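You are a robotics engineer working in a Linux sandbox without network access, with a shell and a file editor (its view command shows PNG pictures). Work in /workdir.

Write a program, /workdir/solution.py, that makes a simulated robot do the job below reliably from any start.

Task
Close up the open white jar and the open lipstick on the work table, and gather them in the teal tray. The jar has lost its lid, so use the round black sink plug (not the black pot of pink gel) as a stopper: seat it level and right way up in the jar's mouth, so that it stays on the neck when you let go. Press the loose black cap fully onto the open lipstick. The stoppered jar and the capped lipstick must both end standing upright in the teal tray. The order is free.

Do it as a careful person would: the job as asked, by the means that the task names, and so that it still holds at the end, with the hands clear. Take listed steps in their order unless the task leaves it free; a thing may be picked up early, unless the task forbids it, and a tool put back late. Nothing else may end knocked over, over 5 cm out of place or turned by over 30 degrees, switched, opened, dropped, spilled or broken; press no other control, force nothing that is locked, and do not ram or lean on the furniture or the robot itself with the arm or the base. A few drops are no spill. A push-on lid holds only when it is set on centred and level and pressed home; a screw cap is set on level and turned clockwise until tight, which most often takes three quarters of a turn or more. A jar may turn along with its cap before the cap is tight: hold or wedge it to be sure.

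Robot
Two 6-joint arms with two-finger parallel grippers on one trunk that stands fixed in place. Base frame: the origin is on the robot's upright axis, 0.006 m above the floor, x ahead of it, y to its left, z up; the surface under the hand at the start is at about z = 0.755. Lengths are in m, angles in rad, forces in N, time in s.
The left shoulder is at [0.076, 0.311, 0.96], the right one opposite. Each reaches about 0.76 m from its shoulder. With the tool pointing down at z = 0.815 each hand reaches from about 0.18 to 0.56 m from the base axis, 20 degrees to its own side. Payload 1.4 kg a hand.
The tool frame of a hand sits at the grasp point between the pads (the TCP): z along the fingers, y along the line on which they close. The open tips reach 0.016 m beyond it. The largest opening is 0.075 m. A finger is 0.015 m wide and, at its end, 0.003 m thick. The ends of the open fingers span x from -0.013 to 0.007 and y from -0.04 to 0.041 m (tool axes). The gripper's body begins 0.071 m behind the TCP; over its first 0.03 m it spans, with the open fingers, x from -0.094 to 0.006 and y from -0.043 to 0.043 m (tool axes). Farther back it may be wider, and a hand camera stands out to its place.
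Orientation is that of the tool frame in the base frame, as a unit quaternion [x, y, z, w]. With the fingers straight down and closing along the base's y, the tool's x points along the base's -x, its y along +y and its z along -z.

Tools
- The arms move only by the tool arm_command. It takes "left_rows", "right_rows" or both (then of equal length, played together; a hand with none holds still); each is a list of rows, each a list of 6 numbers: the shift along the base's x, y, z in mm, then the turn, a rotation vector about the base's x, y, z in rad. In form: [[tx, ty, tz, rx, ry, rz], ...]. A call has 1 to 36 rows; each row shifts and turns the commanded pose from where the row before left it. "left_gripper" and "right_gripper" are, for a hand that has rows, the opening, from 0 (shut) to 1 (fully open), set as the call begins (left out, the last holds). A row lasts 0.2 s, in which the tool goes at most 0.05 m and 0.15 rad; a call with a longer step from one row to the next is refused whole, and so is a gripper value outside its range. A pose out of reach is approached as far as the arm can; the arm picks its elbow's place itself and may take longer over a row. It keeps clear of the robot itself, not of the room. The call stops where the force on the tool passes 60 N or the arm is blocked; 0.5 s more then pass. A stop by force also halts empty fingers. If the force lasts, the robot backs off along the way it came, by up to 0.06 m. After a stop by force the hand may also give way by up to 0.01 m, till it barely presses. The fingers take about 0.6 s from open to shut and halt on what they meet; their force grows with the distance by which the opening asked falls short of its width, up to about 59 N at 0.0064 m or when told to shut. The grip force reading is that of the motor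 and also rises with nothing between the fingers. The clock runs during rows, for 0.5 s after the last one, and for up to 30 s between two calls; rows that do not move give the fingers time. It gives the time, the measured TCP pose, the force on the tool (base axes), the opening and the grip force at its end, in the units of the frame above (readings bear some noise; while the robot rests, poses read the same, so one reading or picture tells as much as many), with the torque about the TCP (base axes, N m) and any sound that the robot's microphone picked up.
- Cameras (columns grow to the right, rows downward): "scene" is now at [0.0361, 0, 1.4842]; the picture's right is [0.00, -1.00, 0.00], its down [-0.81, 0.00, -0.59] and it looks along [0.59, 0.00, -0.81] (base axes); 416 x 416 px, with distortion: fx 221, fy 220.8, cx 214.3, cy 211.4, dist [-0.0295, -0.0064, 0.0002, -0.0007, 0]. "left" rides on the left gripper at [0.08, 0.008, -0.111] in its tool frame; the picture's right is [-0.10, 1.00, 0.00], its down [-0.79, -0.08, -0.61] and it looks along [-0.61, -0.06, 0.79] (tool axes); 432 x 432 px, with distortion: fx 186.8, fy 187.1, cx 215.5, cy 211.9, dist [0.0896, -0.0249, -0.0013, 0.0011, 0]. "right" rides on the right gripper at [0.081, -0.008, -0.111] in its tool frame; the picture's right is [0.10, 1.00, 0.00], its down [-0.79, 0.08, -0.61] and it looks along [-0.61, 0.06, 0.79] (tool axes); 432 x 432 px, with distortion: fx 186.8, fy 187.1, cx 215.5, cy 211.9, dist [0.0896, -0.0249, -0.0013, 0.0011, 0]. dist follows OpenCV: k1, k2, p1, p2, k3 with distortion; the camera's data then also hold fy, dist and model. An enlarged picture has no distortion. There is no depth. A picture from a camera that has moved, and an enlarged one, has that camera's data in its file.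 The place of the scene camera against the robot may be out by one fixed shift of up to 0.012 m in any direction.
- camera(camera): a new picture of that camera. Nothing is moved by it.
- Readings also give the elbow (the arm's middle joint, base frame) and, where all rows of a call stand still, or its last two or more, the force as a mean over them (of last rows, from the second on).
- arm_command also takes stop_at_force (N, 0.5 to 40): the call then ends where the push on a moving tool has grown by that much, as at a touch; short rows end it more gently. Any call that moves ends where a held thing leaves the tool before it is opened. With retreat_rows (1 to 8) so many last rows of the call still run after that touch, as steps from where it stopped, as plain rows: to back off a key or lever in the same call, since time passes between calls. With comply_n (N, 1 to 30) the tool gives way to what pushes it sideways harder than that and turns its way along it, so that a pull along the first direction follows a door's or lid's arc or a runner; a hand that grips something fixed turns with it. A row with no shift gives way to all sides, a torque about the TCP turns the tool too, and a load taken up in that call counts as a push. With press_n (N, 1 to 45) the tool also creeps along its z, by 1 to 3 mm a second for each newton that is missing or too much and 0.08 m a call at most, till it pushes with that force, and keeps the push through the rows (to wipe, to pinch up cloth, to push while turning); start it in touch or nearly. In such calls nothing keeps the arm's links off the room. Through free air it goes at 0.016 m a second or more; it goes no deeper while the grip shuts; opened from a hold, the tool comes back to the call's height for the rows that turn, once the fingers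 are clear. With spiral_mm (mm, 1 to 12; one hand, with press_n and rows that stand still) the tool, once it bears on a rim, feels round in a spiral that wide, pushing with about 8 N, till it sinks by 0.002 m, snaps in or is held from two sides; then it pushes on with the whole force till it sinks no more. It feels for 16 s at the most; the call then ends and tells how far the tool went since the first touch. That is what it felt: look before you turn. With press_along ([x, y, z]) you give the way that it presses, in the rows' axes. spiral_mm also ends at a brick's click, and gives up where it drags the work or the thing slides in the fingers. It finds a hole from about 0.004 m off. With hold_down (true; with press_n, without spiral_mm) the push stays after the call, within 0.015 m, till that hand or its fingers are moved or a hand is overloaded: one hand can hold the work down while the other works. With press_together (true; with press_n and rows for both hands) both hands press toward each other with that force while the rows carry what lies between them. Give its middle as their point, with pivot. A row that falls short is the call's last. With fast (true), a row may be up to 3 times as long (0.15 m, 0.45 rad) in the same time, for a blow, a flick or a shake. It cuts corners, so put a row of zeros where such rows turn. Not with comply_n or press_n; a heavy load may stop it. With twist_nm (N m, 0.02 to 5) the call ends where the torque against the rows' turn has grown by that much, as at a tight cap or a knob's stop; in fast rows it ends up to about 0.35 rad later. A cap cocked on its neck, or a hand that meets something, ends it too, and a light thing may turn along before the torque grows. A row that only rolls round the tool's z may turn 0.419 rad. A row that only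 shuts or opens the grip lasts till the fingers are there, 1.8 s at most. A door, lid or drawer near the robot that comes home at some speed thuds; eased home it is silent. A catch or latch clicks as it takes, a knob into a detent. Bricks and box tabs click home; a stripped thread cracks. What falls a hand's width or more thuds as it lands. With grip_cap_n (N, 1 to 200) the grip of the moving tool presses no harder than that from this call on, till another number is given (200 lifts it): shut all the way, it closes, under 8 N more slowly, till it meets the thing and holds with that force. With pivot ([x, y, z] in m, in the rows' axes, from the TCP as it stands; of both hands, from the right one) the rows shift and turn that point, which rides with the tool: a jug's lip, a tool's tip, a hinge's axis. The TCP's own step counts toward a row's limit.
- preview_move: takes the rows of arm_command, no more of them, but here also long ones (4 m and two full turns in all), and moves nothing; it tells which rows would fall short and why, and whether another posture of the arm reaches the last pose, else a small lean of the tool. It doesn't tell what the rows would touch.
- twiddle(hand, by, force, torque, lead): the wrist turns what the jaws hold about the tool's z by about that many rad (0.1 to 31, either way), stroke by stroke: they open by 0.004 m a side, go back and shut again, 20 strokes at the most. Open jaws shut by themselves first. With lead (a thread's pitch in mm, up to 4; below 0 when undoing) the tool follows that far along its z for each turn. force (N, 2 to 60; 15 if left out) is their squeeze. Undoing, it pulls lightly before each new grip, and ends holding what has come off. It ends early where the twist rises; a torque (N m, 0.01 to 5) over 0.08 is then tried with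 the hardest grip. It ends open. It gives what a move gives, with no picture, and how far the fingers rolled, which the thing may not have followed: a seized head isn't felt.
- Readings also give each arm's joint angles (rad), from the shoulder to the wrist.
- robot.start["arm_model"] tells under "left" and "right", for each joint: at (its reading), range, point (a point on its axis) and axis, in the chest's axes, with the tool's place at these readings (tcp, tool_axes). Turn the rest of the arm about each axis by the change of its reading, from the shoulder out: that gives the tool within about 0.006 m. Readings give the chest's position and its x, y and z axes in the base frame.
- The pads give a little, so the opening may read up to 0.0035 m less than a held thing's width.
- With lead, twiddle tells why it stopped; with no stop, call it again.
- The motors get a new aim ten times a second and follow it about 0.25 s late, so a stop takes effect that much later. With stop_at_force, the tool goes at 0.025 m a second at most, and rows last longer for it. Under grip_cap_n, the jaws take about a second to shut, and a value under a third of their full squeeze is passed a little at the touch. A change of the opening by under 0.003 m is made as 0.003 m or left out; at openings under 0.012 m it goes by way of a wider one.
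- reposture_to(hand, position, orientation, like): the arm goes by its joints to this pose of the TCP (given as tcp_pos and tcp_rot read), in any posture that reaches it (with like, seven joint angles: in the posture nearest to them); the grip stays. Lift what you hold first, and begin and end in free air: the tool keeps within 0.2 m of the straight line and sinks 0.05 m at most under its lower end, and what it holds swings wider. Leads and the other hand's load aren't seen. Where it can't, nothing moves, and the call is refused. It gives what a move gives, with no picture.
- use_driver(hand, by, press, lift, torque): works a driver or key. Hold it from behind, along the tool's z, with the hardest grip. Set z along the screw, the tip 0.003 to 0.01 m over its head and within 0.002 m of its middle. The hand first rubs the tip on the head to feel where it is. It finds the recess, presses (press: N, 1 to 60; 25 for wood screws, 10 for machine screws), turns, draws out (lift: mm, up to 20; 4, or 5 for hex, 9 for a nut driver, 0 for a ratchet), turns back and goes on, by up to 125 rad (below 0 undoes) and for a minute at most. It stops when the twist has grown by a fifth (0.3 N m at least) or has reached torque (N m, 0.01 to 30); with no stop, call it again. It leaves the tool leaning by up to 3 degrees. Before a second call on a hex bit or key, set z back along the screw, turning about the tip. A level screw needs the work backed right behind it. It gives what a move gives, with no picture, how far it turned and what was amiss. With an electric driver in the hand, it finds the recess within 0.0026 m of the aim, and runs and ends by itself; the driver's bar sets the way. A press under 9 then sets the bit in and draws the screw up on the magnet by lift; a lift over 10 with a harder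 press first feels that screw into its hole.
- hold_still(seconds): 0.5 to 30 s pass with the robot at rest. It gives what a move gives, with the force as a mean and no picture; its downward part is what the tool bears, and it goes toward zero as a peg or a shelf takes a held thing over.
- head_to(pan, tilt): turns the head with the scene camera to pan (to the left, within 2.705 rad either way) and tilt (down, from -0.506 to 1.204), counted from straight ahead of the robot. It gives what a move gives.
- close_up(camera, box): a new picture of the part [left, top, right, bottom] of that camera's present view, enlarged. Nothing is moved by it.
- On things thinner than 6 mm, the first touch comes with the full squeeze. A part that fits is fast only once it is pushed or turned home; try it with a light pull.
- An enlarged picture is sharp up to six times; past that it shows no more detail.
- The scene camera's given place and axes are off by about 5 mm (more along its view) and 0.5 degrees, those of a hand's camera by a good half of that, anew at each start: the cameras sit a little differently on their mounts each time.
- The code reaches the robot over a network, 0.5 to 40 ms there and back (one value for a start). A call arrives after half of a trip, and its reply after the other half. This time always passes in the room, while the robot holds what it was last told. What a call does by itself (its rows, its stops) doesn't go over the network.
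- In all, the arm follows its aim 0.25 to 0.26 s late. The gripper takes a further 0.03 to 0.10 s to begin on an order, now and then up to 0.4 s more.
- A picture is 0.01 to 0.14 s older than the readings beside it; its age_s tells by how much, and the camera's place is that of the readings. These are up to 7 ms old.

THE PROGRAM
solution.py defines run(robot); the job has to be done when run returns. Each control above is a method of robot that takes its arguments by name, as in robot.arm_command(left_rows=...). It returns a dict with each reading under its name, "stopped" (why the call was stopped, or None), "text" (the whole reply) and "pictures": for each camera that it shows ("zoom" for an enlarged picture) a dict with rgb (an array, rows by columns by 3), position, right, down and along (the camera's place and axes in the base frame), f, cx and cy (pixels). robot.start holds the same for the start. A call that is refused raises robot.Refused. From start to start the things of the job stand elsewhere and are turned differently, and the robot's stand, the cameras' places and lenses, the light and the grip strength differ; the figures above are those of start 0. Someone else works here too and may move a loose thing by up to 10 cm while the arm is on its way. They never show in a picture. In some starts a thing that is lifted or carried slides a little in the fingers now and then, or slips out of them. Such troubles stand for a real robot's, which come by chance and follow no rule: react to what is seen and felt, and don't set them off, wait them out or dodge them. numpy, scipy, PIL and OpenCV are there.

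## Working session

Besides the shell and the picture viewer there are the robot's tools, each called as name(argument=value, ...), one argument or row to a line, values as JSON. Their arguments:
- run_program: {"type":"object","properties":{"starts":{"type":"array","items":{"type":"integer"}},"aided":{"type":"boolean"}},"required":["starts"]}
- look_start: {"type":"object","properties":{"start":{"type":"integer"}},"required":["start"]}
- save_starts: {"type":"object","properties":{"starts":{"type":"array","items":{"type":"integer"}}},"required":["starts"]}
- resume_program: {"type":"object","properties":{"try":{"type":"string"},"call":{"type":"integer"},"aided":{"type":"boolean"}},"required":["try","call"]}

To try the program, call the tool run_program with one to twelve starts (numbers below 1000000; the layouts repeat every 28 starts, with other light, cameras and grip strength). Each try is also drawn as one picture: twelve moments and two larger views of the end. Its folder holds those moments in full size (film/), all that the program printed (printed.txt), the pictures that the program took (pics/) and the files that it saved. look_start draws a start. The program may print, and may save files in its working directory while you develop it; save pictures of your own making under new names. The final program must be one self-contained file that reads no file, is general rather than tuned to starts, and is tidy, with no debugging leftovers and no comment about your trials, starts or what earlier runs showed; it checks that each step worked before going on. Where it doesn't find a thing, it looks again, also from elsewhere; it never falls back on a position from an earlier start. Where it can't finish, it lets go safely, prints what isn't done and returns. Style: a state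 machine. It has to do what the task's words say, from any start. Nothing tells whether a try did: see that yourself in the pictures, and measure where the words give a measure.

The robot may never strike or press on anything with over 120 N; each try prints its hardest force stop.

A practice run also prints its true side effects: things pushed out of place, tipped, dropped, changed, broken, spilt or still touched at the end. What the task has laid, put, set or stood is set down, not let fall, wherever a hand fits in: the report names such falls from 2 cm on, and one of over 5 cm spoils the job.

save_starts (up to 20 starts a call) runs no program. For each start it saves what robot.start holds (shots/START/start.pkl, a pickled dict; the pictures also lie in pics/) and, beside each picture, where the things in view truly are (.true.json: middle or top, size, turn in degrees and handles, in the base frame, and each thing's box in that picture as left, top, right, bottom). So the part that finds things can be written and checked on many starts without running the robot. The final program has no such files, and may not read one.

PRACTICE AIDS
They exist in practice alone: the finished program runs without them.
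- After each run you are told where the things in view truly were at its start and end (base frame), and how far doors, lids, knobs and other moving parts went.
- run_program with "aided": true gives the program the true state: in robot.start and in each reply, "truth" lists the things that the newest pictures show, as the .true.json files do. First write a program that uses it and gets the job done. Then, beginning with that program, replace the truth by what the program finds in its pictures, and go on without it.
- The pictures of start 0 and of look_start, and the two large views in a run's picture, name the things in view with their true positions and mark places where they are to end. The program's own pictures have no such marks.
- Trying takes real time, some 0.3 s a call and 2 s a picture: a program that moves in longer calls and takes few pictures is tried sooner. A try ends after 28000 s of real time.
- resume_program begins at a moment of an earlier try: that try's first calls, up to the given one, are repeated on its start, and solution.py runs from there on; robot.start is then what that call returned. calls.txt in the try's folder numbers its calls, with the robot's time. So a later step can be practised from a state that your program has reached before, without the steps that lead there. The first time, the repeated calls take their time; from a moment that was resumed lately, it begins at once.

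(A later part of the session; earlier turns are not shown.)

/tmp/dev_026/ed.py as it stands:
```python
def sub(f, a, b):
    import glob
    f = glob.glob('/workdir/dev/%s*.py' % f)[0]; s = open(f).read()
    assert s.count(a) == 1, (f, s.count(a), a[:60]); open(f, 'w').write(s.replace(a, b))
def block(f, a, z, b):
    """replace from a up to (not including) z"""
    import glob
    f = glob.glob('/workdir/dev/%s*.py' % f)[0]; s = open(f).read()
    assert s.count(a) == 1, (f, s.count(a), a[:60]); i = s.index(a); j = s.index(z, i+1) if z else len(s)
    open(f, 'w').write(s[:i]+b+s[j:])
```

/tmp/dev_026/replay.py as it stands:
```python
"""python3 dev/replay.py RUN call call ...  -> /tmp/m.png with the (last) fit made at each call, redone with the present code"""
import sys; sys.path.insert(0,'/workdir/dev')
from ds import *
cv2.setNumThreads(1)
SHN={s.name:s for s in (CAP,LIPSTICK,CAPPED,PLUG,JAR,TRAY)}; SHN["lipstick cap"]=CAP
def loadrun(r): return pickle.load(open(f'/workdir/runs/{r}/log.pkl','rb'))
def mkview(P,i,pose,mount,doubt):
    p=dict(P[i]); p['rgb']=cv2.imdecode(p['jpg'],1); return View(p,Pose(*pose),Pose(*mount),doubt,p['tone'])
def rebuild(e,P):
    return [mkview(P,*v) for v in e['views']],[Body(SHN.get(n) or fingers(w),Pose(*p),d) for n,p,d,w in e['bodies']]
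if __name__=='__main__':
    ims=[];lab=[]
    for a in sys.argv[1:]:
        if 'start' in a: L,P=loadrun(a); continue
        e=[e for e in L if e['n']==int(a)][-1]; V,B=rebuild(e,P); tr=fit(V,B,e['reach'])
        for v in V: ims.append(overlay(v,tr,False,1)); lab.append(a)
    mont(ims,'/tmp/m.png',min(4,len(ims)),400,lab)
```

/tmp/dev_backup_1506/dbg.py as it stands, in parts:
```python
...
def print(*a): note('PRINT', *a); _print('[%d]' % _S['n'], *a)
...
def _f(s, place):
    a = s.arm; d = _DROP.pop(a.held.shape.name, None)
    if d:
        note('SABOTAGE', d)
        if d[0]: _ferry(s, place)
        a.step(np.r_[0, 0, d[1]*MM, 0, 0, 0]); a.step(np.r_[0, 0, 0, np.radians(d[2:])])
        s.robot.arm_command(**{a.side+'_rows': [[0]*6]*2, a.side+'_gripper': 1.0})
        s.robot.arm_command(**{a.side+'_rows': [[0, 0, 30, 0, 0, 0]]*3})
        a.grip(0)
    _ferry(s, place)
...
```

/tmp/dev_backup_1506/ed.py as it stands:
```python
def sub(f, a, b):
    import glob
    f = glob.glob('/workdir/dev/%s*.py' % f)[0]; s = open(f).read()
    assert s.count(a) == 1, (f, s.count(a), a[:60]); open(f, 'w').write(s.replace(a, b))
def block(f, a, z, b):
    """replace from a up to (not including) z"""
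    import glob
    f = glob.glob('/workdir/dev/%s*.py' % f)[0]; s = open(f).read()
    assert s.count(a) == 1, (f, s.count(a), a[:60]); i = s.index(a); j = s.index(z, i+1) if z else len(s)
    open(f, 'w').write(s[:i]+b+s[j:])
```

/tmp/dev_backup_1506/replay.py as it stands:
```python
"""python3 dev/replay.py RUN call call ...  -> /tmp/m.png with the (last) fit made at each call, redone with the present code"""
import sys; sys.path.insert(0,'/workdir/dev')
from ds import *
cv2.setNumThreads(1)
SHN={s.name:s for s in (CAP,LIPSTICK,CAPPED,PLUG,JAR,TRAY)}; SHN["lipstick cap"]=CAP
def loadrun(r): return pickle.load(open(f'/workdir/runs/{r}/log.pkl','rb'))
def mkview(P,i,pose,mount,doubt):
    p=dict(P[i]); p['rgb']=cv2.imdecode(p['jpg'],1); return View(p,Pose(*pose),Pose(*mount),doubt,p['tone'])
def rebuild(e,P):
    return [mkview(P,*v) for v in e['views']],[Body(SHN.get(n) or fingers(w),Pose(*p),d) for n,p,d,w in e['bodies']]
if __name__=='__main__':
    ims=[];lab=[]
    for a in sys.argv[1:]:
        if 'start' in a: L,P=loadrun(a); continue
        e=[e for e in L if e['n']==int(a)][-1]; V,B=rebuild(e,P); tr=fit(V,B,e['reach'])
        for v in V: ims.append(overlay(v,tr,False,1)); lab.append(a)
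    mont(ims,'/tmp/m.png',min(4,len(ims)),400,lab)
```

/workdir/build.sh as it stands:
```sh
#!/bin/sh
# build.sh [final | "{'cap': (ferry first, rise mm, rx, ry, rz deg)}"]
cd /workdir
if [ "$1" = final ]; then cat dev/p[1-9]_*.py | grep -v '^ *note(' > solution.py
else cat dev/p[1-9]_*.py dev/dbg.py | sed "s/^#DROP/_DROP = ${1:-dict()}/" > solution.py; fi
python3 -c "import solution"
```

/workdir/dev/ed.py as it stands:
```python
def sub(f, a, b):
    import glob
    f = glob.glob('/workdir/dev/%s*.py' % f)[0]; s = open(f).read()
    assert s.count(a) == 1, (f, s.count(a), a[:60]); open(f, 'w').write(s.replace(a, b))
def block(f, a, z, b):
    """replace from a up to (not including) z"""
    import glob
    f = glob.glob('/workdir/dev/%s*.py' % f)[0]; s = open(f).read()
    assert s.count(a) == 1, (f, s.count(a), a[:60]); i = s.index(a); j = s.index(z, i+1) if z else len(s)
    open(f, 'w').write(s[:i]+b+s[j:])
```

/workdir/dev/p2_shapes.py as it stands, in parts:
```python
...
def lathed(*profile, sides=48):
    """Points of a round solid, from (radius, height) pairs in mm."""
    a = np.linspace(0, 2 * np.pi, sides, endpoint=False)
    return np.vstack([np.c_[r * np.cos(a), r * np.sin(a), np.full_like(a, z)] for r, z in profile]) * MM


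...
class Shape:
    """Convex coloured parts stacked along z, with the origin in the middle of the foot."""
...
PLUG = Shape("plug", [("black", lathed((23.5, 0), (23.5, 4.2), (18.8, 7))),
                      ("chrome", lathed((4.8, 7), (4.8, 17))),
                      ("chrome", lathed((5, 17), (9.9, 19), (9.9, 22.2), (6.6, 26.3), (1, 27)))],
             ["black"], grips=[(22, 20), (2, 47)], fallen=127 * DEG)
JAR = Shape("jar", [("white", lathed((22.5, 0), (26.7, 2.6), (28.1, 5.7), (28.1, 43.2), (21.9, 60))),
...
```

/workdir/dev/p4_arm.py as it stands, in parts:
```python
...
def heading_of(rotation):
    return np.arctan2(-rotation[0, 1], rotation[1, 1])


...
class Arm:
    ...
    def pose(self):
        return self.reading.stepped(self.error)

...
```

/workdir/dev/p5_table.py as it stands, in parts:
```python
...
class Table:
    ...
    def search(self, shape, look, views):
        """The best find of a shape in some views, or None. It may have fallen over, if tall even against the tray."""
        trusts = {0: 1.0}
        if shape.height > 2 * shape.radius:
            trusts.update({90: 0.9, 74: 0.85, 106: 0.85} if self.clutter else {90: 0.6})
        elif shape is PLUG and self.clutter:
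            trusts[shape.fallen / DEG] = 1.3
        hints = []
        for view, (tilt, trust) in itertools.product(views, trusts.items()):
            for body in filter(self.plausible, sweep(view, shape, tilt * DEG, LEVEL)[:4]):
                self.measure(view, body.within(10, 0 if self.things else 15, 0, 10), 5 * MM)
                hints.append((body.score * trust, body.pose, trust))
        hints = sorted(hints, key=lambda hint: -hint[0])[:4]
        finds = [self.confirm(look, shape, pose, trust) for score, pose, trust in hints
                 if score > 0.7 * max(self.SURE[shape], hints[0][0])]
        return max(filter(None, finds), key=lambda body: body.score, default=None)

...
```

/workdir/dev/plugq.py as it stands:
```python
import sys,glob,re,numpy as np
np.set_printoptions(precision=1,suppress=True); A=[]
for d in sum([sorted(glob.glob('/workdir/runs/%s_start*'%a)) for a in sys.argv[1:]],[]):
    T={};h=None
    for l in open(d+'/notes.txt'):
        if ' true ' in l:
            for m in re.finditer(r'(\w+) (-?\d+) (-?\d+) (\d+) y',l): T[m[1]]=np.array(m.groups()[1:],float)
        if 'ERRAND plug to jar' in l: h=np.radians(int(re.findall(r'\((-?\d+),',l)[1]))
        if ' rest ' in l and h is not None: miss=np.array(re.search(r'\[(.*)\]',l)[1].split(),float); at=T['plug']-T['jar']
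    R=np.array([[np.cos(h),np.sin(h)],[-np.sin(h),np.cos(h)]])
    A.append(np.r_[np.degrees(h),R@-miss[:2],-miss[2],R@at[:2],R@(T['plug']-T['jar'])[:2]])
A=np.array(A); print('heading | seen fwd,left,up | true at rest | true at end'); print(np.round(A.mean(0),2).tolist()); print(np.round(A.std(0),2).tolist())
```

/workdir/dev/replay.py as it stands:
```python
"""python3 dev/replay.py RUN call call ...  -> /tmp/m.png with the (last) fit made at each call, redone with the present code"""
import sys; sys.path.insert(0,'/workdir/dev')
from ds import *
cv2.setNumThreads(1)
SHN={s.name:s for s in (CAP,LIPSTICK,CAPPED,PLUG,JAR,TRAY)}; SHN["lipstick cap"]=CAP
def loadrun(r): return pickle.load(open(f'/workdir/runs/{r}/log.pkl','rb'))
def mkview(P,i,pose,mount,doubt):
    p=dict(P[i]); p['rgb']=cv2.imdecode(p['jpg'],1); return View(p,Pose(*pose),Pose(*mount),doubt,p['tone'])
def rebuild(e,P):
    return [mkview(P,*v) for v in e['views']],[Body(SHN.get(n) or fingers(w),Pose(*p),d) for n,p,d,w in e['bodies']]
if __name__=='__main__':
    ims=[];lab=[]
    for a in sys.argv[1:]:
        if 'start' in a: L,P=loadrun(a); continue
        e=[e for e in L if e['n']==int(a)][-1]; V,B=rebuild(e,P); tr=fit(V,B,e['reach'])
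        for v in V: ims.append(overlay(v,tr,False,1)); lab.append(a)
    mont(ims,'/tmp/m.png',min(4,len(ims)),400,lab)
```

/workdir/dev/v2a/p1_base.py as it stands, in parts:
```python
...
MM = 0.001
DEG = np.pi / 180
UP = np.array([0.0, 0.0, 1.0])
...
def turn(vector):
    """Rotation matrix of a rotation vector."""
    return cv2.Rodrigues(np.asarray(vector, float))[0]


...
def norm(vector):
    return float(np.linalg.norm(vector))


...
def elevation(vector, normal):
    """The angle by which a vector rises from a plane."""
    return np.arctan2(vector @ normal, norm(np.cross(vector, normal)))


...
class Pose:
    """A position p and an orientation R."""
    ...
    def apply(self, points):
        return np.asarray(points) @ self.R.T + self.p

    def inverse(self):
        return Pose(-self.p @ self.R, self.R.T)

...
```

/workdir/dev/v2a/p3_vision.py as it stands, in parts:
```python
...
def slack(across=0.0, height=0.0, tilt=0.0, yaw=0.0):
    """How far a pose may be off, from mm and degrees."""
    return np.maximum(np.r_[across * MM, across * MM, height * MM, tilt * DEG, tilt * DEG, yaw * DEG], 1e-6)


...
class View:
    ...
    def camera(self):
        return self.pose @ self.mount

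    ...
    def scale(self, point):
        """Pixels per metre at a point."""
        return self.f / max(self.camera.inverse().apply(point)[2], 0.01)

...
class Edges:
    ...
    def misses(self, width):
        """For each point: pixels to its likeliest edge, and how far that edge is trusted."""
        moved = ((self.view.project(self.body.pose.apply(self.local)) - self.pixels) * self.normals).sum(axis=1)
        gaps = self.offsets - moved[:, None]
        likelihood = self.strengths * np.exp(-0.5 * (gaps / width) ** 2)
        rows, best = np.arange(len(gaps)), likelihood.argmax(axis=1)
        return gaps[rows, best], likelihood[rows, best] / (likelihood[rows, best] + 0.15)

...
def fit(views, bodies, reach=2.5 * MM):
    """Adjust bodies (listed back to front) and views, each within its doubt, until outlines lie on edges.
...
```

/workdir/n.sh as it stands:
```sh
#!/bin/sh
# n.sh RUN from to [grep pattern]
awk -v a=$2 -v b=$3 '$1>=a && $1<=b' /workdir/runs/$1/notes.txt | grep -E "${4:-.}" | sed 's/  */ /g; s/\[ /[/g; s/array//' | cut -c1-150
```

```bash
cd /workdir && export OMP_NUM_THREADS=1; python3 dev/replay.py 049_start1122 292 293 317 318; cat dev/ds.py | head -60; for s in 1119 1120 1123; do grep -A8 SABOT runs/049_start$s/notes.txt | grep "true" | grep plug | cut -c1-60; done
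```

```text
import sys,glob,pickle,time
sys.path.insert(0,'/workdir/dev')
from mont import mont
for f in sorted(glob.glob('/workdir/dev/p[0-9]_*.py')): exec(compile(open(f).read(),f,'exec'))
np.set_printoptions(precision=2,suppress=True,linewidth=200)
SH={'lipstick':LIPSTICK,'lipstick cap':CAP,'plug':PLUG,'nail remover jar':JAR,'sorting tray':TRAY}
def campose(p): return Pose(p['position'],Rotation.from_matrix(np.c_[p['right'],p['down'],p['along']]).as_matrix())
def tpose(t): return Pose([*t['centre'][:2],t['foot_top_z'][0]],turn(UP*t['yaw']*DEG))
def overlay(view,traced,crop=True,k=2):
    im=cv2.resize(view.rgb.astype(np.uint8)[...,::-1].copy(),None,fx=k,fy=k,interpolation=cv2.INTER_CUBIC); P=[]
    for (v,b),e in traced.items():
        if v is not view or not len(e.local): continue
        g,t=e.misses(1.5); px=(view.project(b.pose.apply(e.local))+0.5)*k-0.5; P.append(px)
        for p,gg,tt in zip(px,g,t): cv2.circle(im,tuple(np.round(p*8).astype(int)),8,(0,255,0) if abs(gg)<1 and tt>.15 else (255,0,255),-1,cv2.LINE_AA,3)
    if crop and P:
        P=np.vstack(P); c=(P.min(0)+P.max(0))/2; h=np.ptp(P,axis=0).max()/2+15
        im=cv2.getRectSubPix(im,(int(2*h),int(2*h)),tuple(np.round(c)))
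    return im
STARTS=(1,2,3,4,5,7,8,11,12,17,21,27)
def load(s): return pickle.load(open(f'/workdir/runs/009_start{s}/log.pkl','rb'))
def handfit(s,n,shape=None):
    T,L=load(s); tab=table_tone([r for t,r in L if t=='survey'][1]['pictures']['zoom']['rgb'])
    r=[r for t,r in L if t=='hand '+n]
    if not r: return None
    r=r[0]; h=r['hand']; pic=r['pictures']['zoom']; tcp=Pose(r['state'][h+'_tcp_pos'],Rotation.from_quat(r['state'][h+'_tcp_rot']).as_matrix())
    v=View(pic,tcp,tcp.inverse()@campose(pic),slack(0,0,4,0),tab)
    b=Body(shape or SH[n],tpose(T[n]),slack(10,10,0,10))
    m,sh=slide(v,b,150); z=v.camera.inverse().apply(b.middle)[2]
    b.pose=b.pose.shifted(v.camera.p+v.ray(v.project(b.middle)+sh)*z-b.middle)
    tr=fit([v],[b]); return v,b,tr,tcp,T[n],m
254    true plug 449 -261 810 y71 t0
255    true plug 447 -260 817 y75 t38
256    true plug 418 -266 770 y93 t0
356    true plug 410 -217 811 y-96 t1
357    true plug 410 -213 820 y-95 t45
358    true plug 380 -216 768 y-117 t0
281    true plug 471 -18 808 y-3 t1
282    true plug 482 -21 816 y-3 t16
283    true plug 476 -20 779 y-2 t0Traceback (most recent call last):
  File "/workdir/dev/replay.py", line 3, in <module>
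    from ds import *
  File "/workdir/dev/ds.py", line 3, in <module>
    from mont import mont
  File "/workdir/dev/mont.py", line 4, in <module>
    f=glob.glob(f'/workdir/runs/{run}/pics/{int(n):03d}_*.png')[0]
      ~~~~~~~~~~~~~~~~~~~~~~~~~~~~~~~~~~~~~~~~~~~~~~~~~~~~~~~~~^^^
IndexError: list index out of range
```

View /tmp/m.png

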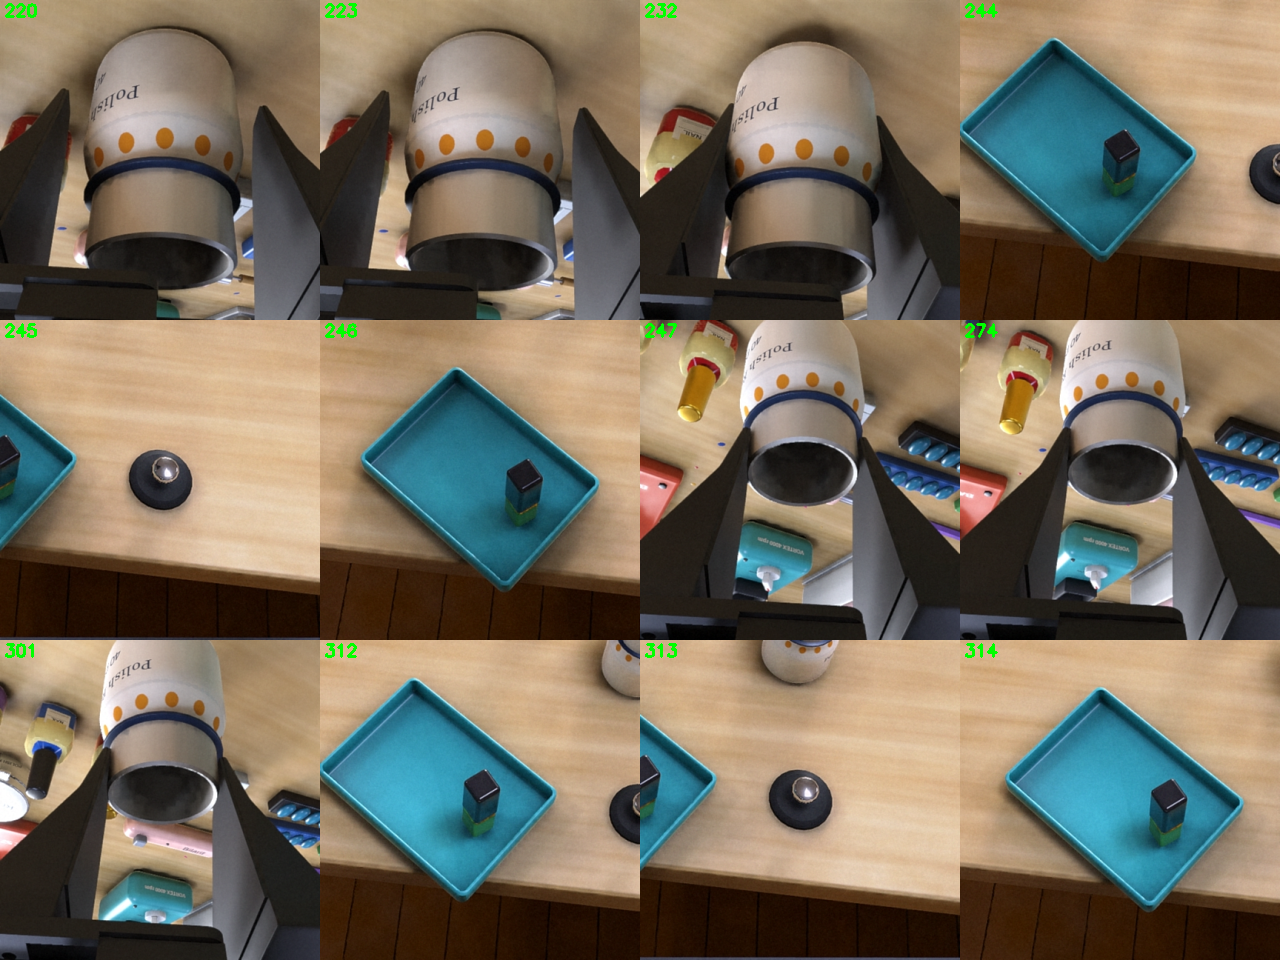

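```bash
cd /workdir && mv dev/mont.py dev/shown.py && grep -h "mont(" dev/*.py | sed 's/.*mont(/mont(/' | cut -c1-80 | sort | uniq | head -8; cat > dev/mont.py <<'E'
import cv2, numpy as np
def mont(ims, path, cols=4, size=320, labels=None):
    out=[]
    for i,im in enumerate(ims):
        if isinstance(im,str): im=cv2.imread(im)
        im=cv2.resize(np.ascontiguousarray(im).astype(np.uint8),(size,size),interpolation=cv2.INTER_AREA if len(im)>size else cv2.INTER_CUBIC)
        if labels: cv2.putText(im,str(labels[i]),(4,16),0,0.55,(0,255,0),2)
        out.append(im)
    while len(out)%cols: out.append(out[0]*0)
    cv2.imwrite(path,np.vstack([np.hstack(out[i:i+cols]) for i in range(0,len(out),cols)]))
E
export OMP_NUM_THREADS=1; python3 dev/replay.py 049_start1122 292 293 317 318
```

```text
mont([i[1] for i in ims],'/tmp/m%s.png'%sys.argv[1],8,180,[i[2] for i in ims])
mont([r[1] for r in R],'/tmp/m.png',5,320,['%s %.2f'%(r[2],r[0]) for r in R])
mont([x[1] for x in ims[:10]],'/tmp/m_%d.png'%G,5,320,[x[2] for x in ims[:10]])
mont([x[1] for x in ims],'/tmp/m_%s.png'%name,4,400,[x[2] for x in ims])
mont(ims,'/tmp/m.png',3,480,lab)
mont(ims,'/tmp/m.png',min(4,len(ims)),400,lab)
mont(ims,'/tmp/m.png',min(5,len(ims)),320,lab)
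mont(ims,'/tmp/m.png',min(6,len(ims)),260,lab)
```

View /tmp/m.png

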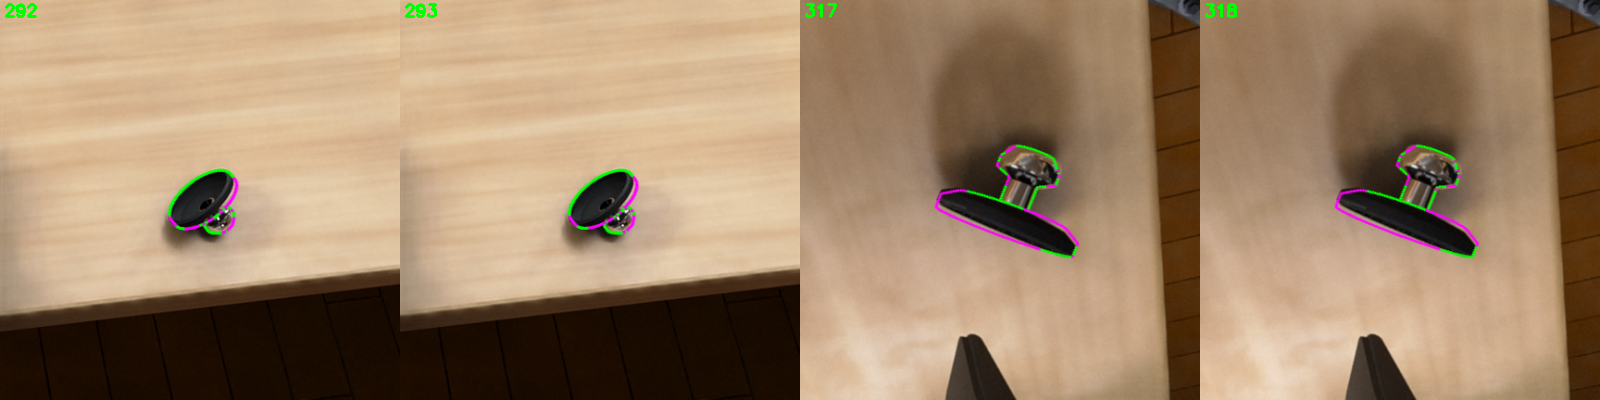

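```bash
cd /workdir && export OMP_NUM_THREADS=1; cat > /tmp/v.py <<'E'
import sys; sys.path.insert(0,'/workdir/dev')
from replay import *
L,P=loadrun('049_start1122')
ims=[]
for n,c,h in ((317,(225,215),95),(292,(212,212),50)):
    im=cv2.imdecode(P[n]['jpg'],1)[...,::-1]
    im=im[c[1]-h:c[1]+h,c[0]-h:c[0]+h]
    ims.append((255*(im/255.)**0.6))
mont(ims,'/tmp/m.png',2,700)
e=[e for e in L if e['n']==317][-1]; V,B=rebuild(e,P); b=[b for b in B if b.shape is PLUG][0]
print(V[0].scale(b.middle)*MM*700/190,'px/mm', elevation(b.pose.inverse().apply(V[0].camera.p),UP)/DEG)
E
python3 /tmp/v.py; cat dev/dims3.py | head -50
```

```text
12.296805505171145 px/mm -3.995798717290139
import sys,json; sys.path.insert(0,'dev')
from ds import *
from scipy.optimize import least_squares
cv2.setNumThreads(1)
def fingers(p,w):
    secs=np.reshape(p,(-1,4)); parts=[]
    for sg in (1,-1):
        for ss in (secs[:3],secs[2:]):
            parts.append(('black',np.array([[x,sg*(w*500+y),z] for z,xa,xb,t in ss for x,y in ((xa,0),(xb,0),(xb,t),(xa,t))])*MM))
    return Shape('f',parts,['black'])
MOUNT={}
d=pickle.load(open(f'shots/0/start.pkl','rb'))
for h in ('left','right'):
    MOUNT[h]=Pose(d[h+'_tcp_pos'],Rotation.from_quat(d[h+'_tcp_rot']).as_matrix()).inverse()@campose(d['pictures'][h])

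from scipy.optimize._numdiff import approx_derivative
def fingers(p,w):
    tip,mid,base=np.reshape(p[:9],(3,3)),np.reshape(p[9:18],(3,3)),np.reshape(p[18:],(3,3))
    return Shape('f',[('black',(P+[0,w*500,0])*[1,sg,1]*MM) for sg in (1,-1) for P in (np.r_[tip,mid],np.r_[mid,base])],['black'])
p0=np.array([-1,0,16, -1,1.5,16, -9,0,12,   -17,0,-2, 4,0,-2, -3,6.4,-2,   -42,0,-45, 2,0,-45, -6,26,-45.])
free=[0,3,4,6,8,9,15,16,17,18,24,25]
D=[]
for f in sorted(glob.glob('runs/013_*/log.pkl')):
    L=pickle.load(open(f,'rb'))
    for h in MOUNT:
        V=[]
        for l in L:
            if l['side']!=h: continue
            v=View(l['pic'],Pose(),MOUNT[h],slack()); g=cv2.GaussianBlur(v.rgb.max(2),(0,0),.8)
            hi=cv2.dilate(g,np.ones((9,9))); lo=cv2.erode(g,np.ones((9,9)))
            e=cv2.Canny(g.astype(np.uint8),60,150)>0
            e&=(lo<0.5*hi)&(hi>0.6*np.median(g[:150]))
            b=Body(fingers(p0,l['width']),Pose(),slack(3,3)); fit([v],[b],6*MM)
            m=(paint(layers(v,[b]),(432,432))<4).astype(np.uint8); e&=cv2.dilate(m,np.ones((25,25)))>0; e[330:]=0
            V.append((v,l['width'],np.argwhere(e)[::2,::-1].astype(float)))
        D.append(V)
def sd(v,shape,t,P):
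    out=[]
    for _,pts in shape.parts:
        px=v.project(pts+t*MM); h=px[cv2.convexHull(px.astype(np.float32),returnPoints=False)[:,0]]
        s=np.roll(h,-1,0)-h; n=s[:,::-1]*[1,-1]/np.linalg.norm(s,axis=1)[:,None]
        out.append((P@n.T-(h*n).sum(1)).max(1))
    return np.min(out,0)
def res(x):
    p=p0.copy(); p[free]=x[:len(free)]; T=x[len(free):].reshape(-1,3)
    return np.concatenate([sd(v,fingers(p,w),t,P) for V,t in zip(D,T-T.mean(0)) for v,w,P in V]+[T.mean(0),(p-p0)*0.1])
x=np.r_[p0[free],np.zeros(3*len(D))]
for fs in (8,3,1):
    r=least_squares(res,x,loss='cauchy',f_scale=fs,max_nfev=25); x=r.x; print(np.median(np.abs(r.fun)))
p=p0.copy(); p[free]=x[:len(free)]; print(p.reshape(-1,3).round(1).tolist()); T=x[len(free):].reshape(-1,3); T-=T.mean(0); ims=[]
```

View /tmp/m.png

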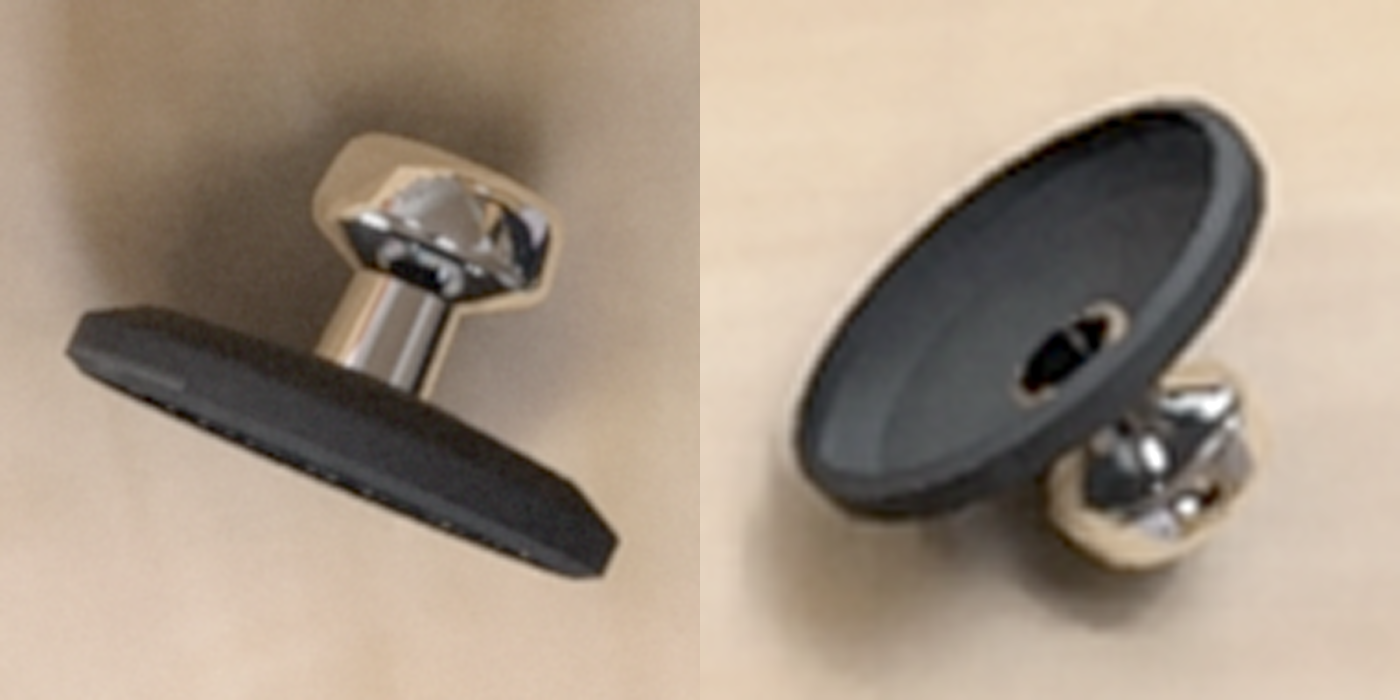

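```bash
cd /workdir && export OMP_NUM_THREADS=1; cat > dev/plugcmp.py <<'E'
import sys; sys.path.insert(0,'/workdir/dev')
from replay import *
import replay, collections
def mk(b,s,k): return Shape('plug',[('black',lathed(*b)),('chrome',lathed(*s)),('chrome',lathed(*k))],['black'])
M={'old':mk([(23.5,0),(23.5,4.2),(18.8,7)],[(4.8,7),(4.8,17)],[(5,17),(9.9,19),(9.9,22.2),(6.6,26.3),(1,27)]),
   'new':mk([(23.5,0),(23.5,3.4),(18.4,6.1),(5,7.5)],[(4.9,7.5),(4.6,15.4)],[(4.6,15.4),(9.9,18.3),(10,22),(9.3,25.2),(7,26.9)]),
   'n2':mk([(23.6,0),(23.6,3.6),(18.4,6.3),(5,7.6)],[(4.9,7.6),(4.6,16)],[(4.6,16),(9.9,18.7),(10,22),(8.8,25.4),(7,26.8)])}
R=collections.defaultdict(list)
for run in sorted(glob.glob('/workdir/runs/04[69]_*')):
    L,P=loadrun(run.split('/')[-1]); last={}
    for e in L:
        for (n,p,d,w),o in zip(e['bodies'],e['out']):
            if n=='plug' and d is not None and o[2]>0.7 and o[1]>.5 and (e['n'] not in last or o[2]>last[e['n']][1][2]): last[e['n']]=(e,o)
    for e,o in last.values():
        row=[]
        for k,sh in M.items():
            replay.SHN['plug']=sh; V,B=rebuild(e,P); b=[b for b in B if b.shape is sh][0]; b.pose=Pose(*o[0]); fit(V,B); fit(V,B)
            d=b.pose.p-o[0][0]; r=b.pose.p-V[0].camera.p; r[2]=0; r/=norm(r)
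            row+=[b.match,b.support,d@r*1000,d[2]*1000]
        R[('head' if P[e['views'][0][0]]['cam']=='scene' else 'load' if abs(b.pose.p[2])<.2 else 'hand')].append(row)
for k,v in R.items(): print(k,len(v),np.mean(v,0),'\n   min',np.min(v,0))
E
timeout 550 python3 dev/plugcmp.py; python3 dev/plugq.py 046 2>&1 | tail -12
```

```text
head 101 [ 0.9   0.94 -0.    0.    0.91  0.92  0.12  0.    0.91  0.95  0.12  0.  ] 
   min [ 0.51  0.7  -0.03 -0.    0.52  0.57 -0.15 -0.    0.51  0.57 -0.09 -0.  ]
hand 68 [ 0.88  0.96 -0.22  0.22  0.88  0.77 -0.7   0.97  0.88  0.81  0.2  -0.03] 
   min [ 0.66  0.89 -0.58 -0.09  0.65  0.65 -1.65 -0.79  0.67  0.7  -0.62 -1.75]
load 37 [ 0.73  0.92 -0.29  0.23  0.73  0.8  -0.47  0.51  0.73  0.81  0.08  0.07] 
   min [ 0.55  0.86 -0.58 -0.07  0.55  0.71 -1.33 -2.06  0.55  0.75 -0.72 -1.99]
heading | seen fwd,left,up | true at rest | true at end
[46.11, -0.62, 0.23, 0.09, -1.36, -0.06, -1.27, 0.01]
[6.69, 0.53, 0.87, 0.3, 0.62, 0.73, 0.54, 0.73]
```

```bash
cd /workdir && export OMP_NUM_THREADS=1; cat > dev/plugfit.py <<'E'
import sys; sys.path.insert(0,'/workdir/dev')
from replay import *
import replay, collections
def mk(x): return Shape('plug',[('black',lathed((x[0],0),(x[1],x[2]),(x[3],x[4]),(5,x[5]))),('chrome',lathed((4.8,x[5]),(x[6],x[7]))),('chrome',lathed((x[6],x[7]),(9.9,x[8]),(x[9],x[10]),(x[11],x[12]),(1,27.2)))],['black'])
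x=np.array([23.5,23.5,4.2,18.8,7,7.3,4.8,17,19,9.9,22.2,6.6,26.3])
D=[]
for run in sorted(glob.glob('/workdir/runs/046_*'))[:5]:
    L,P=loadrun(run.split('/')[-1]); last={}
    for e in L:
        for (n,p,d,w),o in zip(e['bodies'],e['out']):
            if n=='plug' and d is not None and o[2]>0.85 and P[e['views'][0][0]]['cam']!='scene': last[e['n']]=(e,o)
    for e,o in list(last.values())[::2]:
        V,B=rebuild(e,P); b=[b for b in B if b.shape is PLUG][0]; b.pose=Pose(*o[0]); D.append((V,B,b,1))
L,P=loadrun('049_start1122')
for n in (292,317):
    e=[e for e in L if e['n']==n][-1]; V,B=rebuild(e,P); b=[b for b in B if b.shape is PLUG][0]; b.doubt=slack(10,5,6,10)
    for _ in range(4): fit(V,B,3*MM)
    print(n,b.pose.tilt/DEG,b.pose.yaw/DEG,b.match,b.support); D.append((V,B,b,3))
def res(x,base=None):
    sh=mk(x); out=[]
    for V,B,b,w in D:
        b.shape=sh; p=b.pose; fit(V,B,1.5*MM); t=fit(V,B,1.5*MM)[V[0],b]; g,tr=t.misses(1.5); s=V[0].scale(b.middle)*MM
        out.append(np.mean(tr*np.exp(-.5*(g/max(.7,.25*s))**2))); b.pose=p
    W=[d[3] for d in D]
    return np.average(out,weights=W),np.mean([d[2].support for d in D[:-2]]),[round(d[2].support,2) for d in D[-2:]]
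best=res(x); print(best,flush=True); t0=time.time()
for step in (.6,.3):
    for i in range(len(x)):
        for s in (step,-step):
            while time.time()-t0<480:
                y=x.copy(); y[i]+=s; r=res(y)
                if r[0]>best[0]+.001: best,x=r,y
                else: break
    print(x,best,flush=True)
E
timeout 570 python3 dev/plugfit.py
```

```text
292 122.11786937151314 -128.82092218669408 0.7478863596916199 0.8596491228070176
317 123.92276344040953 -128.401383632262 0.7387311458587646 0.7777777777777778
(np.float64(0.7092969316313736), np.float64(0.9389357618290136), [0.86, 0.77])
[23.5 23.5  4.2 18.8  7.   7.3  4.2 17.  18.4  9.9 22.2  6.6 26.3] (np.float64(0.7137604120899026), np.float64(0.9374538696238514), [0.85, 0.81])
[23.5 23.8  4.2 18.8  6.7  7.3  4.2 17.  18.4  9.9 22.2  6.6 26.3] (np.float64(0.7180497528692273), np.float64(0.948374952037699), [0.85, 0.86])
```

```bash
cd /workdir && cat > /tmp/e3.py <<'E'
import sys; sys.path.insert(0,'/workdir/dev')
from ed import *
sub('p2', 'fallen=127 * DEG', 'fallen=123 * DEG')
sub('p5', 'trusts[shape.fallen / DEG] = 1.3', 'trusts[shape.fallen / DEG] = 1.5')
sub('dbg', "a.step(np.r_[0, 0, d[1]*MM, 0, 0, 0]); a.step(np.r_[0, 0, 0, np.radians(d[2:])])", "a.step(np.r_[0, 0, d[1]*MM, 0, 0, 0]); a.step(np.r_[0, 0, 0, turn(UP*heading_of(a.pose.R)) @ np.radians(d[2:])])")
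E
python3 /tmp/e3.py; ./build.sh "{'plug': (0, 70, 45, 60, 0)}"
```

```text
(no output)
```

run_program(
  starts=[1122,1124,1125,1127],
  aided=true,
)

```text
start 1122: the program ran to its end; ended at 356 s after 407 calls; force stops 0; side effects: basin drain plug tipped; basin drain plug on the floor; basin drain plug was dropped, not set down; picture: runs/050_start1122/film.png
truly, at the start (base frame, m): lipstick middle [0.36, 0.157, 0.784], turned -19.0 degrees; nail remover jar middle [0.485, -0.045, 0.791], turned -9.0 degrees; teal sorting tray top [0.35, 0.028, 0.754], turned 6.0 degrees; plug middle [0.38, -0.12, 0.764], turned -36.0 degrees; lipstick cap middle [0.416, 0.192, 0.773], turned 97.0 degrees; sorting tray middle [0.35, 0.028, 0.761], turned 6.0 degrees; used tip bar middle [0.561, 0.16, 0.76], turned 103.0 degrees; settled polish bottle middle [0.603, -0.097, 0.788], turned -83.0 degrees; settled polish bottle middle [0.596, -0.047, 0.788], turned -83.0 degrees; settled polish bottle middle [0.609, -0.147, 0.788], turned -83.0 degrees; bare tip bar middle [0.547, 0.274, 0.76], turned 97.0 degrees; used tip bar middle [0.606, 0.165, 0.76], turned 106.0 degrees; filled resin mould middle [0.595, 0.043, 0.758], turned 105.0 degrees; badge blank middle [0.626, -0.205, 0.755], turned -83.0 degrees; bare tip bar middle [0.592, 0.279, 0.76], turned 100.0 degrees; painted tip bar middle [0.533, 0.388, 0.76], turned 91.0 degrees
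truly, at the end (base frame, m): lipstick middle [0.31, 0.021, 0.788], turned -56.0 degrees; nail remover jar middle [0.378, 0.034, 0.795], turned 5.0 degrees; teal sorting tray top [0.35, 0.028, 0.754], turned 6.0 degrees; plug middle [0.212, -0.356, 0.007], turned 13.0 degrees; painted tip bar middle [0.533, 0.388, 0.76], turned 91.0 degrees; painted tip bar middle [0.577, 0.393, 0.76], turned 94.0 degrees; bare tip bar middle [0.547, 0.274, 0.76], turned 97.0 degrees
truly, parts that move: remover tin lid turns from 0 (shut) to 105 (open) degrees: -0 at the start, -0 to -0 on the way, -0 at the end; electric nail file switch slides from 0 (shut) to 12 (open) mm: 0 at the start, 0 to 0 on the way, 0 at the end; gel lamp start button slides from 0 (shut) to 2 (open) mm: -0 at the start, -0 to -0 on the way, -0 at the end
[253] carry: the plug slipped out of the fingers
[288] choose: cannot find the plug
[318] choose: cannot find the plug
[348] choose: cannot find the plug
[378] choose: cannot find the plug
[407] not done: the plug is not seated on the jar
cpu 104 {'lip': (310, 21, 788, -56, 0), 'jar': (378, 34, 795, 5, 0), 'plug': (212, -356, 7, 13, 123), 'tray': (350, 28, 761, 6, 0), 'cap': (310, 21, 807, 36, 0)}

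start 1124: the program ran to its end; ended at 350 s after 485 calls; force stops 1, the hardest at 62 N; side effects: none; picture: runs/050_start1124/film.png
truly, at the start (base frame, m): lipstick middle [0.511, 0.036, 0.789], turned -112.0 degrees; nail remover jar middle [0.467, -0.081, 0.796], turned -160.0 degrees; teal sorting tray top [0.31, -0.053, 0.76], turned -80.0 degrees; plug middle [0.434, -0.185, 0.77], turned -45.0 degrees; sorting tray middle [0.31, -0.053, 0.766], turned -80.0 degrees; settled polish bottle middle [0.547, -0.174, 0.793], turned -95.0 degrees; settled polish bottle middle [0.542, -0.224, 0.793], turned -95.0 degrees; settled polish bottle middle [0.551, -0.124, 0.793], turned -95.0 degrees; badge blank middle [0.546, -0.284, 0.76], turned -95.0 degrees; filled resin mould middle [0.57, -0.036, 0.763], turned 93.0 degrees; lipstick cap middle [0.426, 0.149, 0.778], turned 85.0 degrees; badge blank middle [0.539, -0.359, 0.76], turned -95.0 degrees; painted tip bar middle [0.582, 0.315, 0.765], turned 79.0 degrees; remover tin lid middle [0.642, -0.213, 0.781], turned to -0.0 degrees (shut 0.0, open 105.0); polish remover tin middle [0.643, -0.213, 0.766], turned -95.0 degrees; electric nail file switch middle [0.654, -0.063, 0.785], slid to 0.0 (shut 0.0, open 0.012)
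truly, at the end (base frame, m): lipstick middle [0.305, -0.004, 0.793], turned -140.0 degrees; nail remover jar middle [0.314, -0.07, 0.8], turned -140.0 degrees; teal sorting tray top [0.313, -0.046, 0.76], turned -80.0 degrees; plug middle [0.314, -0.069, 0.854], turned -7.0 degrees; silver ring middle [0.523, -0.533, 0.76], turned 85.0 degrees; badge blank middle [0.532, -0.434, 0.76], turned -95.0 degrees; silver bangle middle [0.516, -0.608, 0.762], turned 85.0 degrees; badge blank middle [0.539, -0.359, 0.76], turned -95.0 degrees; steel cuff middle [0.509, -0.683, 0.766], turned 85.0 degrees
truly, parts that move: remover tin lid turns from 0 (shut) to 105 (open) degrees: -0 at the start, -0 to -0 on the way, -0 at the end; electric nail file switch slides from 0 (shut) to 12 (open) mm: 0 at the start, 0 to 0 on the way, 0 at the end
[328] carry: the plug slipped out of the fingers
[358] approach: the right arm was stopped: stopped in row 2 (right hand): the force on the tool passed its limit at 62 N (the readings are from after the stop); the commanded pose is now the measured one
[485] done
cpu 30 {'lip': (305, -4, 793, -140, 0), 'jar': (314, -70, 800, -140, 0), 'plug': (314, -69, 854, -7, 0), 'tray': (313, -46, 766, -80, 0), 'cap': (305, -4, 813, 39, 0)}

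start 1125: the program ran to its end; ended at 306 s after 389 calls; force stops 0; side effects: none; picture: runs/050_start1125/film.png
truly, at the start (base frame, m): lipstick middle [0.486, 0.23, 0.8], turned -11.0 degrees; nail remover jar middle [0.459, -0.088, 0.807], turned -173.0 degrees; teal sorting tray top [0.337, -0.005, 0.771], turned 62.0 degrees; plug middle [0.379, -0.26, 0.781], turned -22.0 degrees; sorting tray middle [0.337, -0.005, 0.777], turned 62.0 degrees; settled polish bottle middle [0.563, -0.161, 0.804], turned -95.0 degrees; settled polish bottle middle [0.559, -0.21, 0.804], turned -95.0 degrees; settled polish bottle middle [0.568, -0.111, 0.804], turned -95.0 degrees; filled resin mould middle [0.586, -0.022, 0.774], turned 93.0 degrees; badge blank middle [0.556, -0.346, 0.771], turned -95.0 degrees; lipstick cap middle [0.442, 0.162, 0.789], turned 85.0 degrees; remover tin lid middle [0.659, -0.2, 0.792], turned to -0.0 degrees (shut 0.0, open 105.0); polish remover tin middle [0.66, -0.2, 0.777], turned -95.0 degrees; used tip bar middle [0.577, 0.099, 0.776], turned 91.0 degrees; electric nail file switch middle [0.67, -0.05, 0.796], slid to 0.0 (shut 0.0, open 0.012); painted tip bar middle [0.598, 0.328, 0.776], turned 79.0 degrees
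truly, at the end (base frame, m): lipstick middle [0.357, 0.032, 0.804], turned -44.0 degrees; nail remover jar middle [0.325, -0.026, 0.811], turned -159.0 degrees; teal sorting tray top [0.337, -0.005, 0.771], turned 62.0 degrees; plug middle [0.324, -0.026, 0.865], turned 67.0 degrees; silver ring middle [0.54, -0.52, 0.771], turned 85.0 degrees; badge blank middle [0.549, -0.42, 0.771], turned -95.0 degrees; silver bangle middle [0.533, -0.595, 0.773], turned 85.0 degrees; badge blank middle [0.556, -0.346, 0.771], turned -95.0 degrees
truly, parts that move: remover tin lid turns from 0 (shut) to 105 (open) degrees: -0 at the start, -0 to -0 on the way, -0 at the end; electric nail file switch slides from 0 (shut) to 12 (open) mm: 0 at the start, 0 to 0 on the way, 0 at the end
[251] carry: the plug slipped out of the fingers
[389] done
cpu 29 {'lip': (357, 32, 804, -44, 0), 'jar': (325, -26, 811, -159, 0), 'plug': (324, -26, 865, 67, 0), 'tray': (337, -5, 777, 62, 0), 'cap': (357, 32, 824, 46, 0)}

start 1127: the program ran to its end; ended at 349 s after 457 calls; force stops 0; side effects: none; picture: runs/050_start1127/film.png
truly, at the start (base frame, m): lipstick middle [0.39, 0.167, 0.79], turned 145.0 degrees; nail remover jar middle [0.526, -0.107, 0.797], turned -90.0 degrees; teal sorting tray top [0.39, 0.007, 0.76], turned 96.0 degrees; plug middle [0.411, -0.204, 0.77], turned 16.0 degrees; sorting tray middle [0.39, 0.007, 0.767], turned 96.0 degrees; settled polish bottle middle [0.602, -0.123, 0.794], turned -86.0 degrees; settled polish bottle middle [0.606, -0.173, 0.794], turned -86.0 degrees; settled polish bottle middle [0.598, -0.073, 0.794], turned -86.0 degrees; badge blank middle [0.62, -0.232, 0.761], turned -86.0 degrees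; painted tip bar middle [0.556, 0.365, 0.766], turned 88.0 degrees; lipstick cap middle [0.43, 0.175, 0.779], turned 94.0 degrees; filled resin mould middle [0.602, 0.017, 0.764], turned 102.0 degrees; badge blank middle [0.625, -0.307, 0.761], turned -86.0 degrees; painted tip bar middle [0.601, 0.368, 0.766], turned 91.0 degrees
truly, at the end (base frame, m): lipstick middle [0.388, 0.047, 0.794], turned 142.0 degrees; nail remover jar middle [0.393, -0.018, 0.801], turned -68.0 degrees; teal sorting tray top [0.391, 0.007, 0.76], turned 96.0 degrees; plug middle [0.392, -0.018, 0.854], turned -9.0 degrees; painted tip bar middle [0.556, 0.365, 0.766], turned 88.0 degrees
truly, parts that move: electric nail file switch slides from 0 (shut) to 12 (open) mm: 0 at the start, 0 to 0 on the way, 0 at the end; remover tin lid turns from 0 (shut) to 105 (open) degrees: -0 at the start, -0 to -0 on the way, -0 at the end
[180] approach: the jar is not where it was
[276] carry: the plug slipped out of the fingers
[457] done
cpu 36 {'lip': (388, 47, 794, 142, 0), 'jar': (393, -18, 801, -68, 0), 'plug': (392, -18, 854, -9, 0), 'tray': (391, 7, 767, 96, 0), 'cap': (388, 47, 813, 51, 0)}
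```

```bash
cd /workdir && ./n.sh 050_start1124 325 440 | grep -v "lower\|confirm [cjt]" | cut -c1-130 | head -70
```

```text
325 true plug 431 -179 864 y-53 t43
326 true plug 319 -157 773 y-177 t123
326 HEARD thud STOP None 0.05 0.07
328 carry FAILED plug m0.78 s0.92
328 PRINT carry: the plug slipped out of the fingers
328 == recover over 220.10
331 == let_go over 222.80
335 confirm plug m0.53 s0.37 None
341 confirm plug m0.80 s0.99 (([326.5, -150.2, 782. ]), -59, 123)
342 confirm plug m0.81 s0.99 (([326.5, -150.2, 782. ]), -59, 123)
342 == survey over 226.90
342 ERRAND plug to table45 right [(-59, -39, -4), (15, 39, 17)]
346 sight right plug m0.55 s0.84 err [18.1 -13.6 17.3 3.8 2. 2.1] d [3.5 -6.5 15.4 5.8 3.2 0. ]
348 sight right plug m0.56 s0.81 err [14.8 -9.1 15.5 2.9 1.5 1.8] d [-3.3 4.5 -1.8 -0.9 -0.5 -0.3]
349 true lip 302 -8 793 y-140 t0 | jar 315 -77 800 y-137 t0 | tray 311 -50 766 y-80 t0 | cap 303 -8 813 y39 t0
350 true lip 303 -7 793 y-140 t0 | jar 315 -76 800 y-137 t0 | tray 311 -49 766 y-80 t0 | cap 303 -7 813 y39 t0
351 sight right plug m0.57 s0.82 err [13.4 -6.7 19.5 3. 1.5 1.8] d [-1.4 2.4 4. 0.1 0.1 0. ]
353 true jar 315 -75 800 y-137 t0
354 sight right plug m0.58 s0.82 err [13.9 -6.4 22.6 3.4 1.7 1.9] d [0.5 0.2 3.1 0.3 0.2 0. ]
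355 true lip 303 -6 793 y-140 t0 | tray 311 -48 766 y-80 t0 | cap 303 -6 813 y39 t0
356 true jar 316 -74 800 y-137 t0 | tray 312 -48 766 y-79 t0
357 sight right plug m0.58 s0.81 err [17. -5.4 27.1 3.5 1.8 2.3] d [3.1 1.1 4.5 0.2 0.1 0.4]
358 true lip 303 -2 793 y-140 t0 | jar 313 -68 800 y-140 t0 | tray 312 -44 766 y-80 t0 | cap 303 -2 813 y39 t0
358 HEARD None STOP stopped in row 2 (right hand): the force on the tool passed its limit at 62 N (the readings are from after the
358 approach FAILED plug m0.58 s0.81
358 PRINT approach: the right arm was stopped: stopped in row 2 (right hand): the force on the tool passed its limit at 62 N (the 
358 == recover over 244.90
359 true lip 304 -2 793 y-140 t0 | cap 304 -2 813 y39 t0
361 true lip 304 -4 793 y-140 t0 | jar 314 -70 800 y-140 t0 | tray 313 -46 766 y-79 t0 | cap 304 -4 813 y39 t0
361 == let_go over 248.30
365 confirm plug m0.81 s1.00 (([326.5, -150.2, 782. ]), -59, 123)
367 == survey over 253.30
367 ERRAND plug to table45 right [(-59, -36, 4), (15, 42, 9)]
371 sight right plug m0.95 s0.79 err [14.3 -4.8 -1.4 -0.3 0.6 2.2] d [-0.3 2.3 -3.3 1.6 1.8 0.1]
373 sight right plug m0.94 s0.88 err [13.8 -4.2 -1.1 -0.5 0.6 2.1] d [-0.5 0.6 0.3 -0.1 -0. -0.1]
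375 sight right plug m0.91 s0.84 err [12.8 -3.9 -0.9 -0.4 0.6 2.2] d [-1. 0.3 0.2 0. 0. 0.1]
378 true lip 305 -4 793 y-140 t0 | cap 305 -4 813 y40 t0
379 sight right plug m0.91 s0.86 err [12.3 -2.7 -0.8 -0.4 0.6 2.4] d [-0.5 1.2 0.1 0. 0. 0.2]
379 == approach over 266.00
380 true plug 321 -156 773 y-177 t123 | tray 313 -46 766 y-80 t0 | cap 305 -4 813 y39 t0
381 == take over 269.90
384 true plug 323 -156 774 y-177 t123
385 true plug 327 -156 778 y-177 t122
386 true plug 327 -156 792 y-177 t122
387 load plug m0.93 s0.86 w 45.90 d [-0.4 2.1 0.5 -0. 0.7 1. ] tilt 122.94
387 == lift over 273.70
388 true plug 328 -156 795 y-177 t122
389 true plug 330 -155 799 y-177 t122
390 true plug 331 -155 896 y-177 t122
391 load plug m0.95 s0.82 w 45.90 d [0.4 -0. -0.5 0.1 -0.3 -0.1] tilt 122.32
393 true plug 366 -249 860 y-41 t47
397 load plug m0.83 s0.90 w 45.90 d [-0.2 0. 0.2 0.1 0.1 -0. ] tilt 46.26
399 true plug 369 -250 839 y-43 t45
400 true plug 369 -250 819 y-44 t45
401 true plug 369 -249 808 y-43 t45
402 true plug 370 -249 799 y-43 t45
403 true plug 369 -249 797 y-44 t45
404 true plug 368 -249 795 y-44 t46
405 true plug 367 -249 792 y-44 t46
406 true plug 366 -249 790 y-44 t46
407 true plug 365 -249 789 y-44 t47
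408 true plug 364 -250 786 y-44 t47
409 true plug 363 -250 784 y-44 t47
410 true plug 363 -250 783 y-44 t47
411 true plug 364 -250 783 y-44 t47
412 true plug 366 -249 783 y-44 t47
413 true plug 367 -249 783 y-44 t46
414 true plug 365 -249 783 y-44 t47
414 == put_aside over 297.10
415 true plug 363 -251 770 y-33 t0
```

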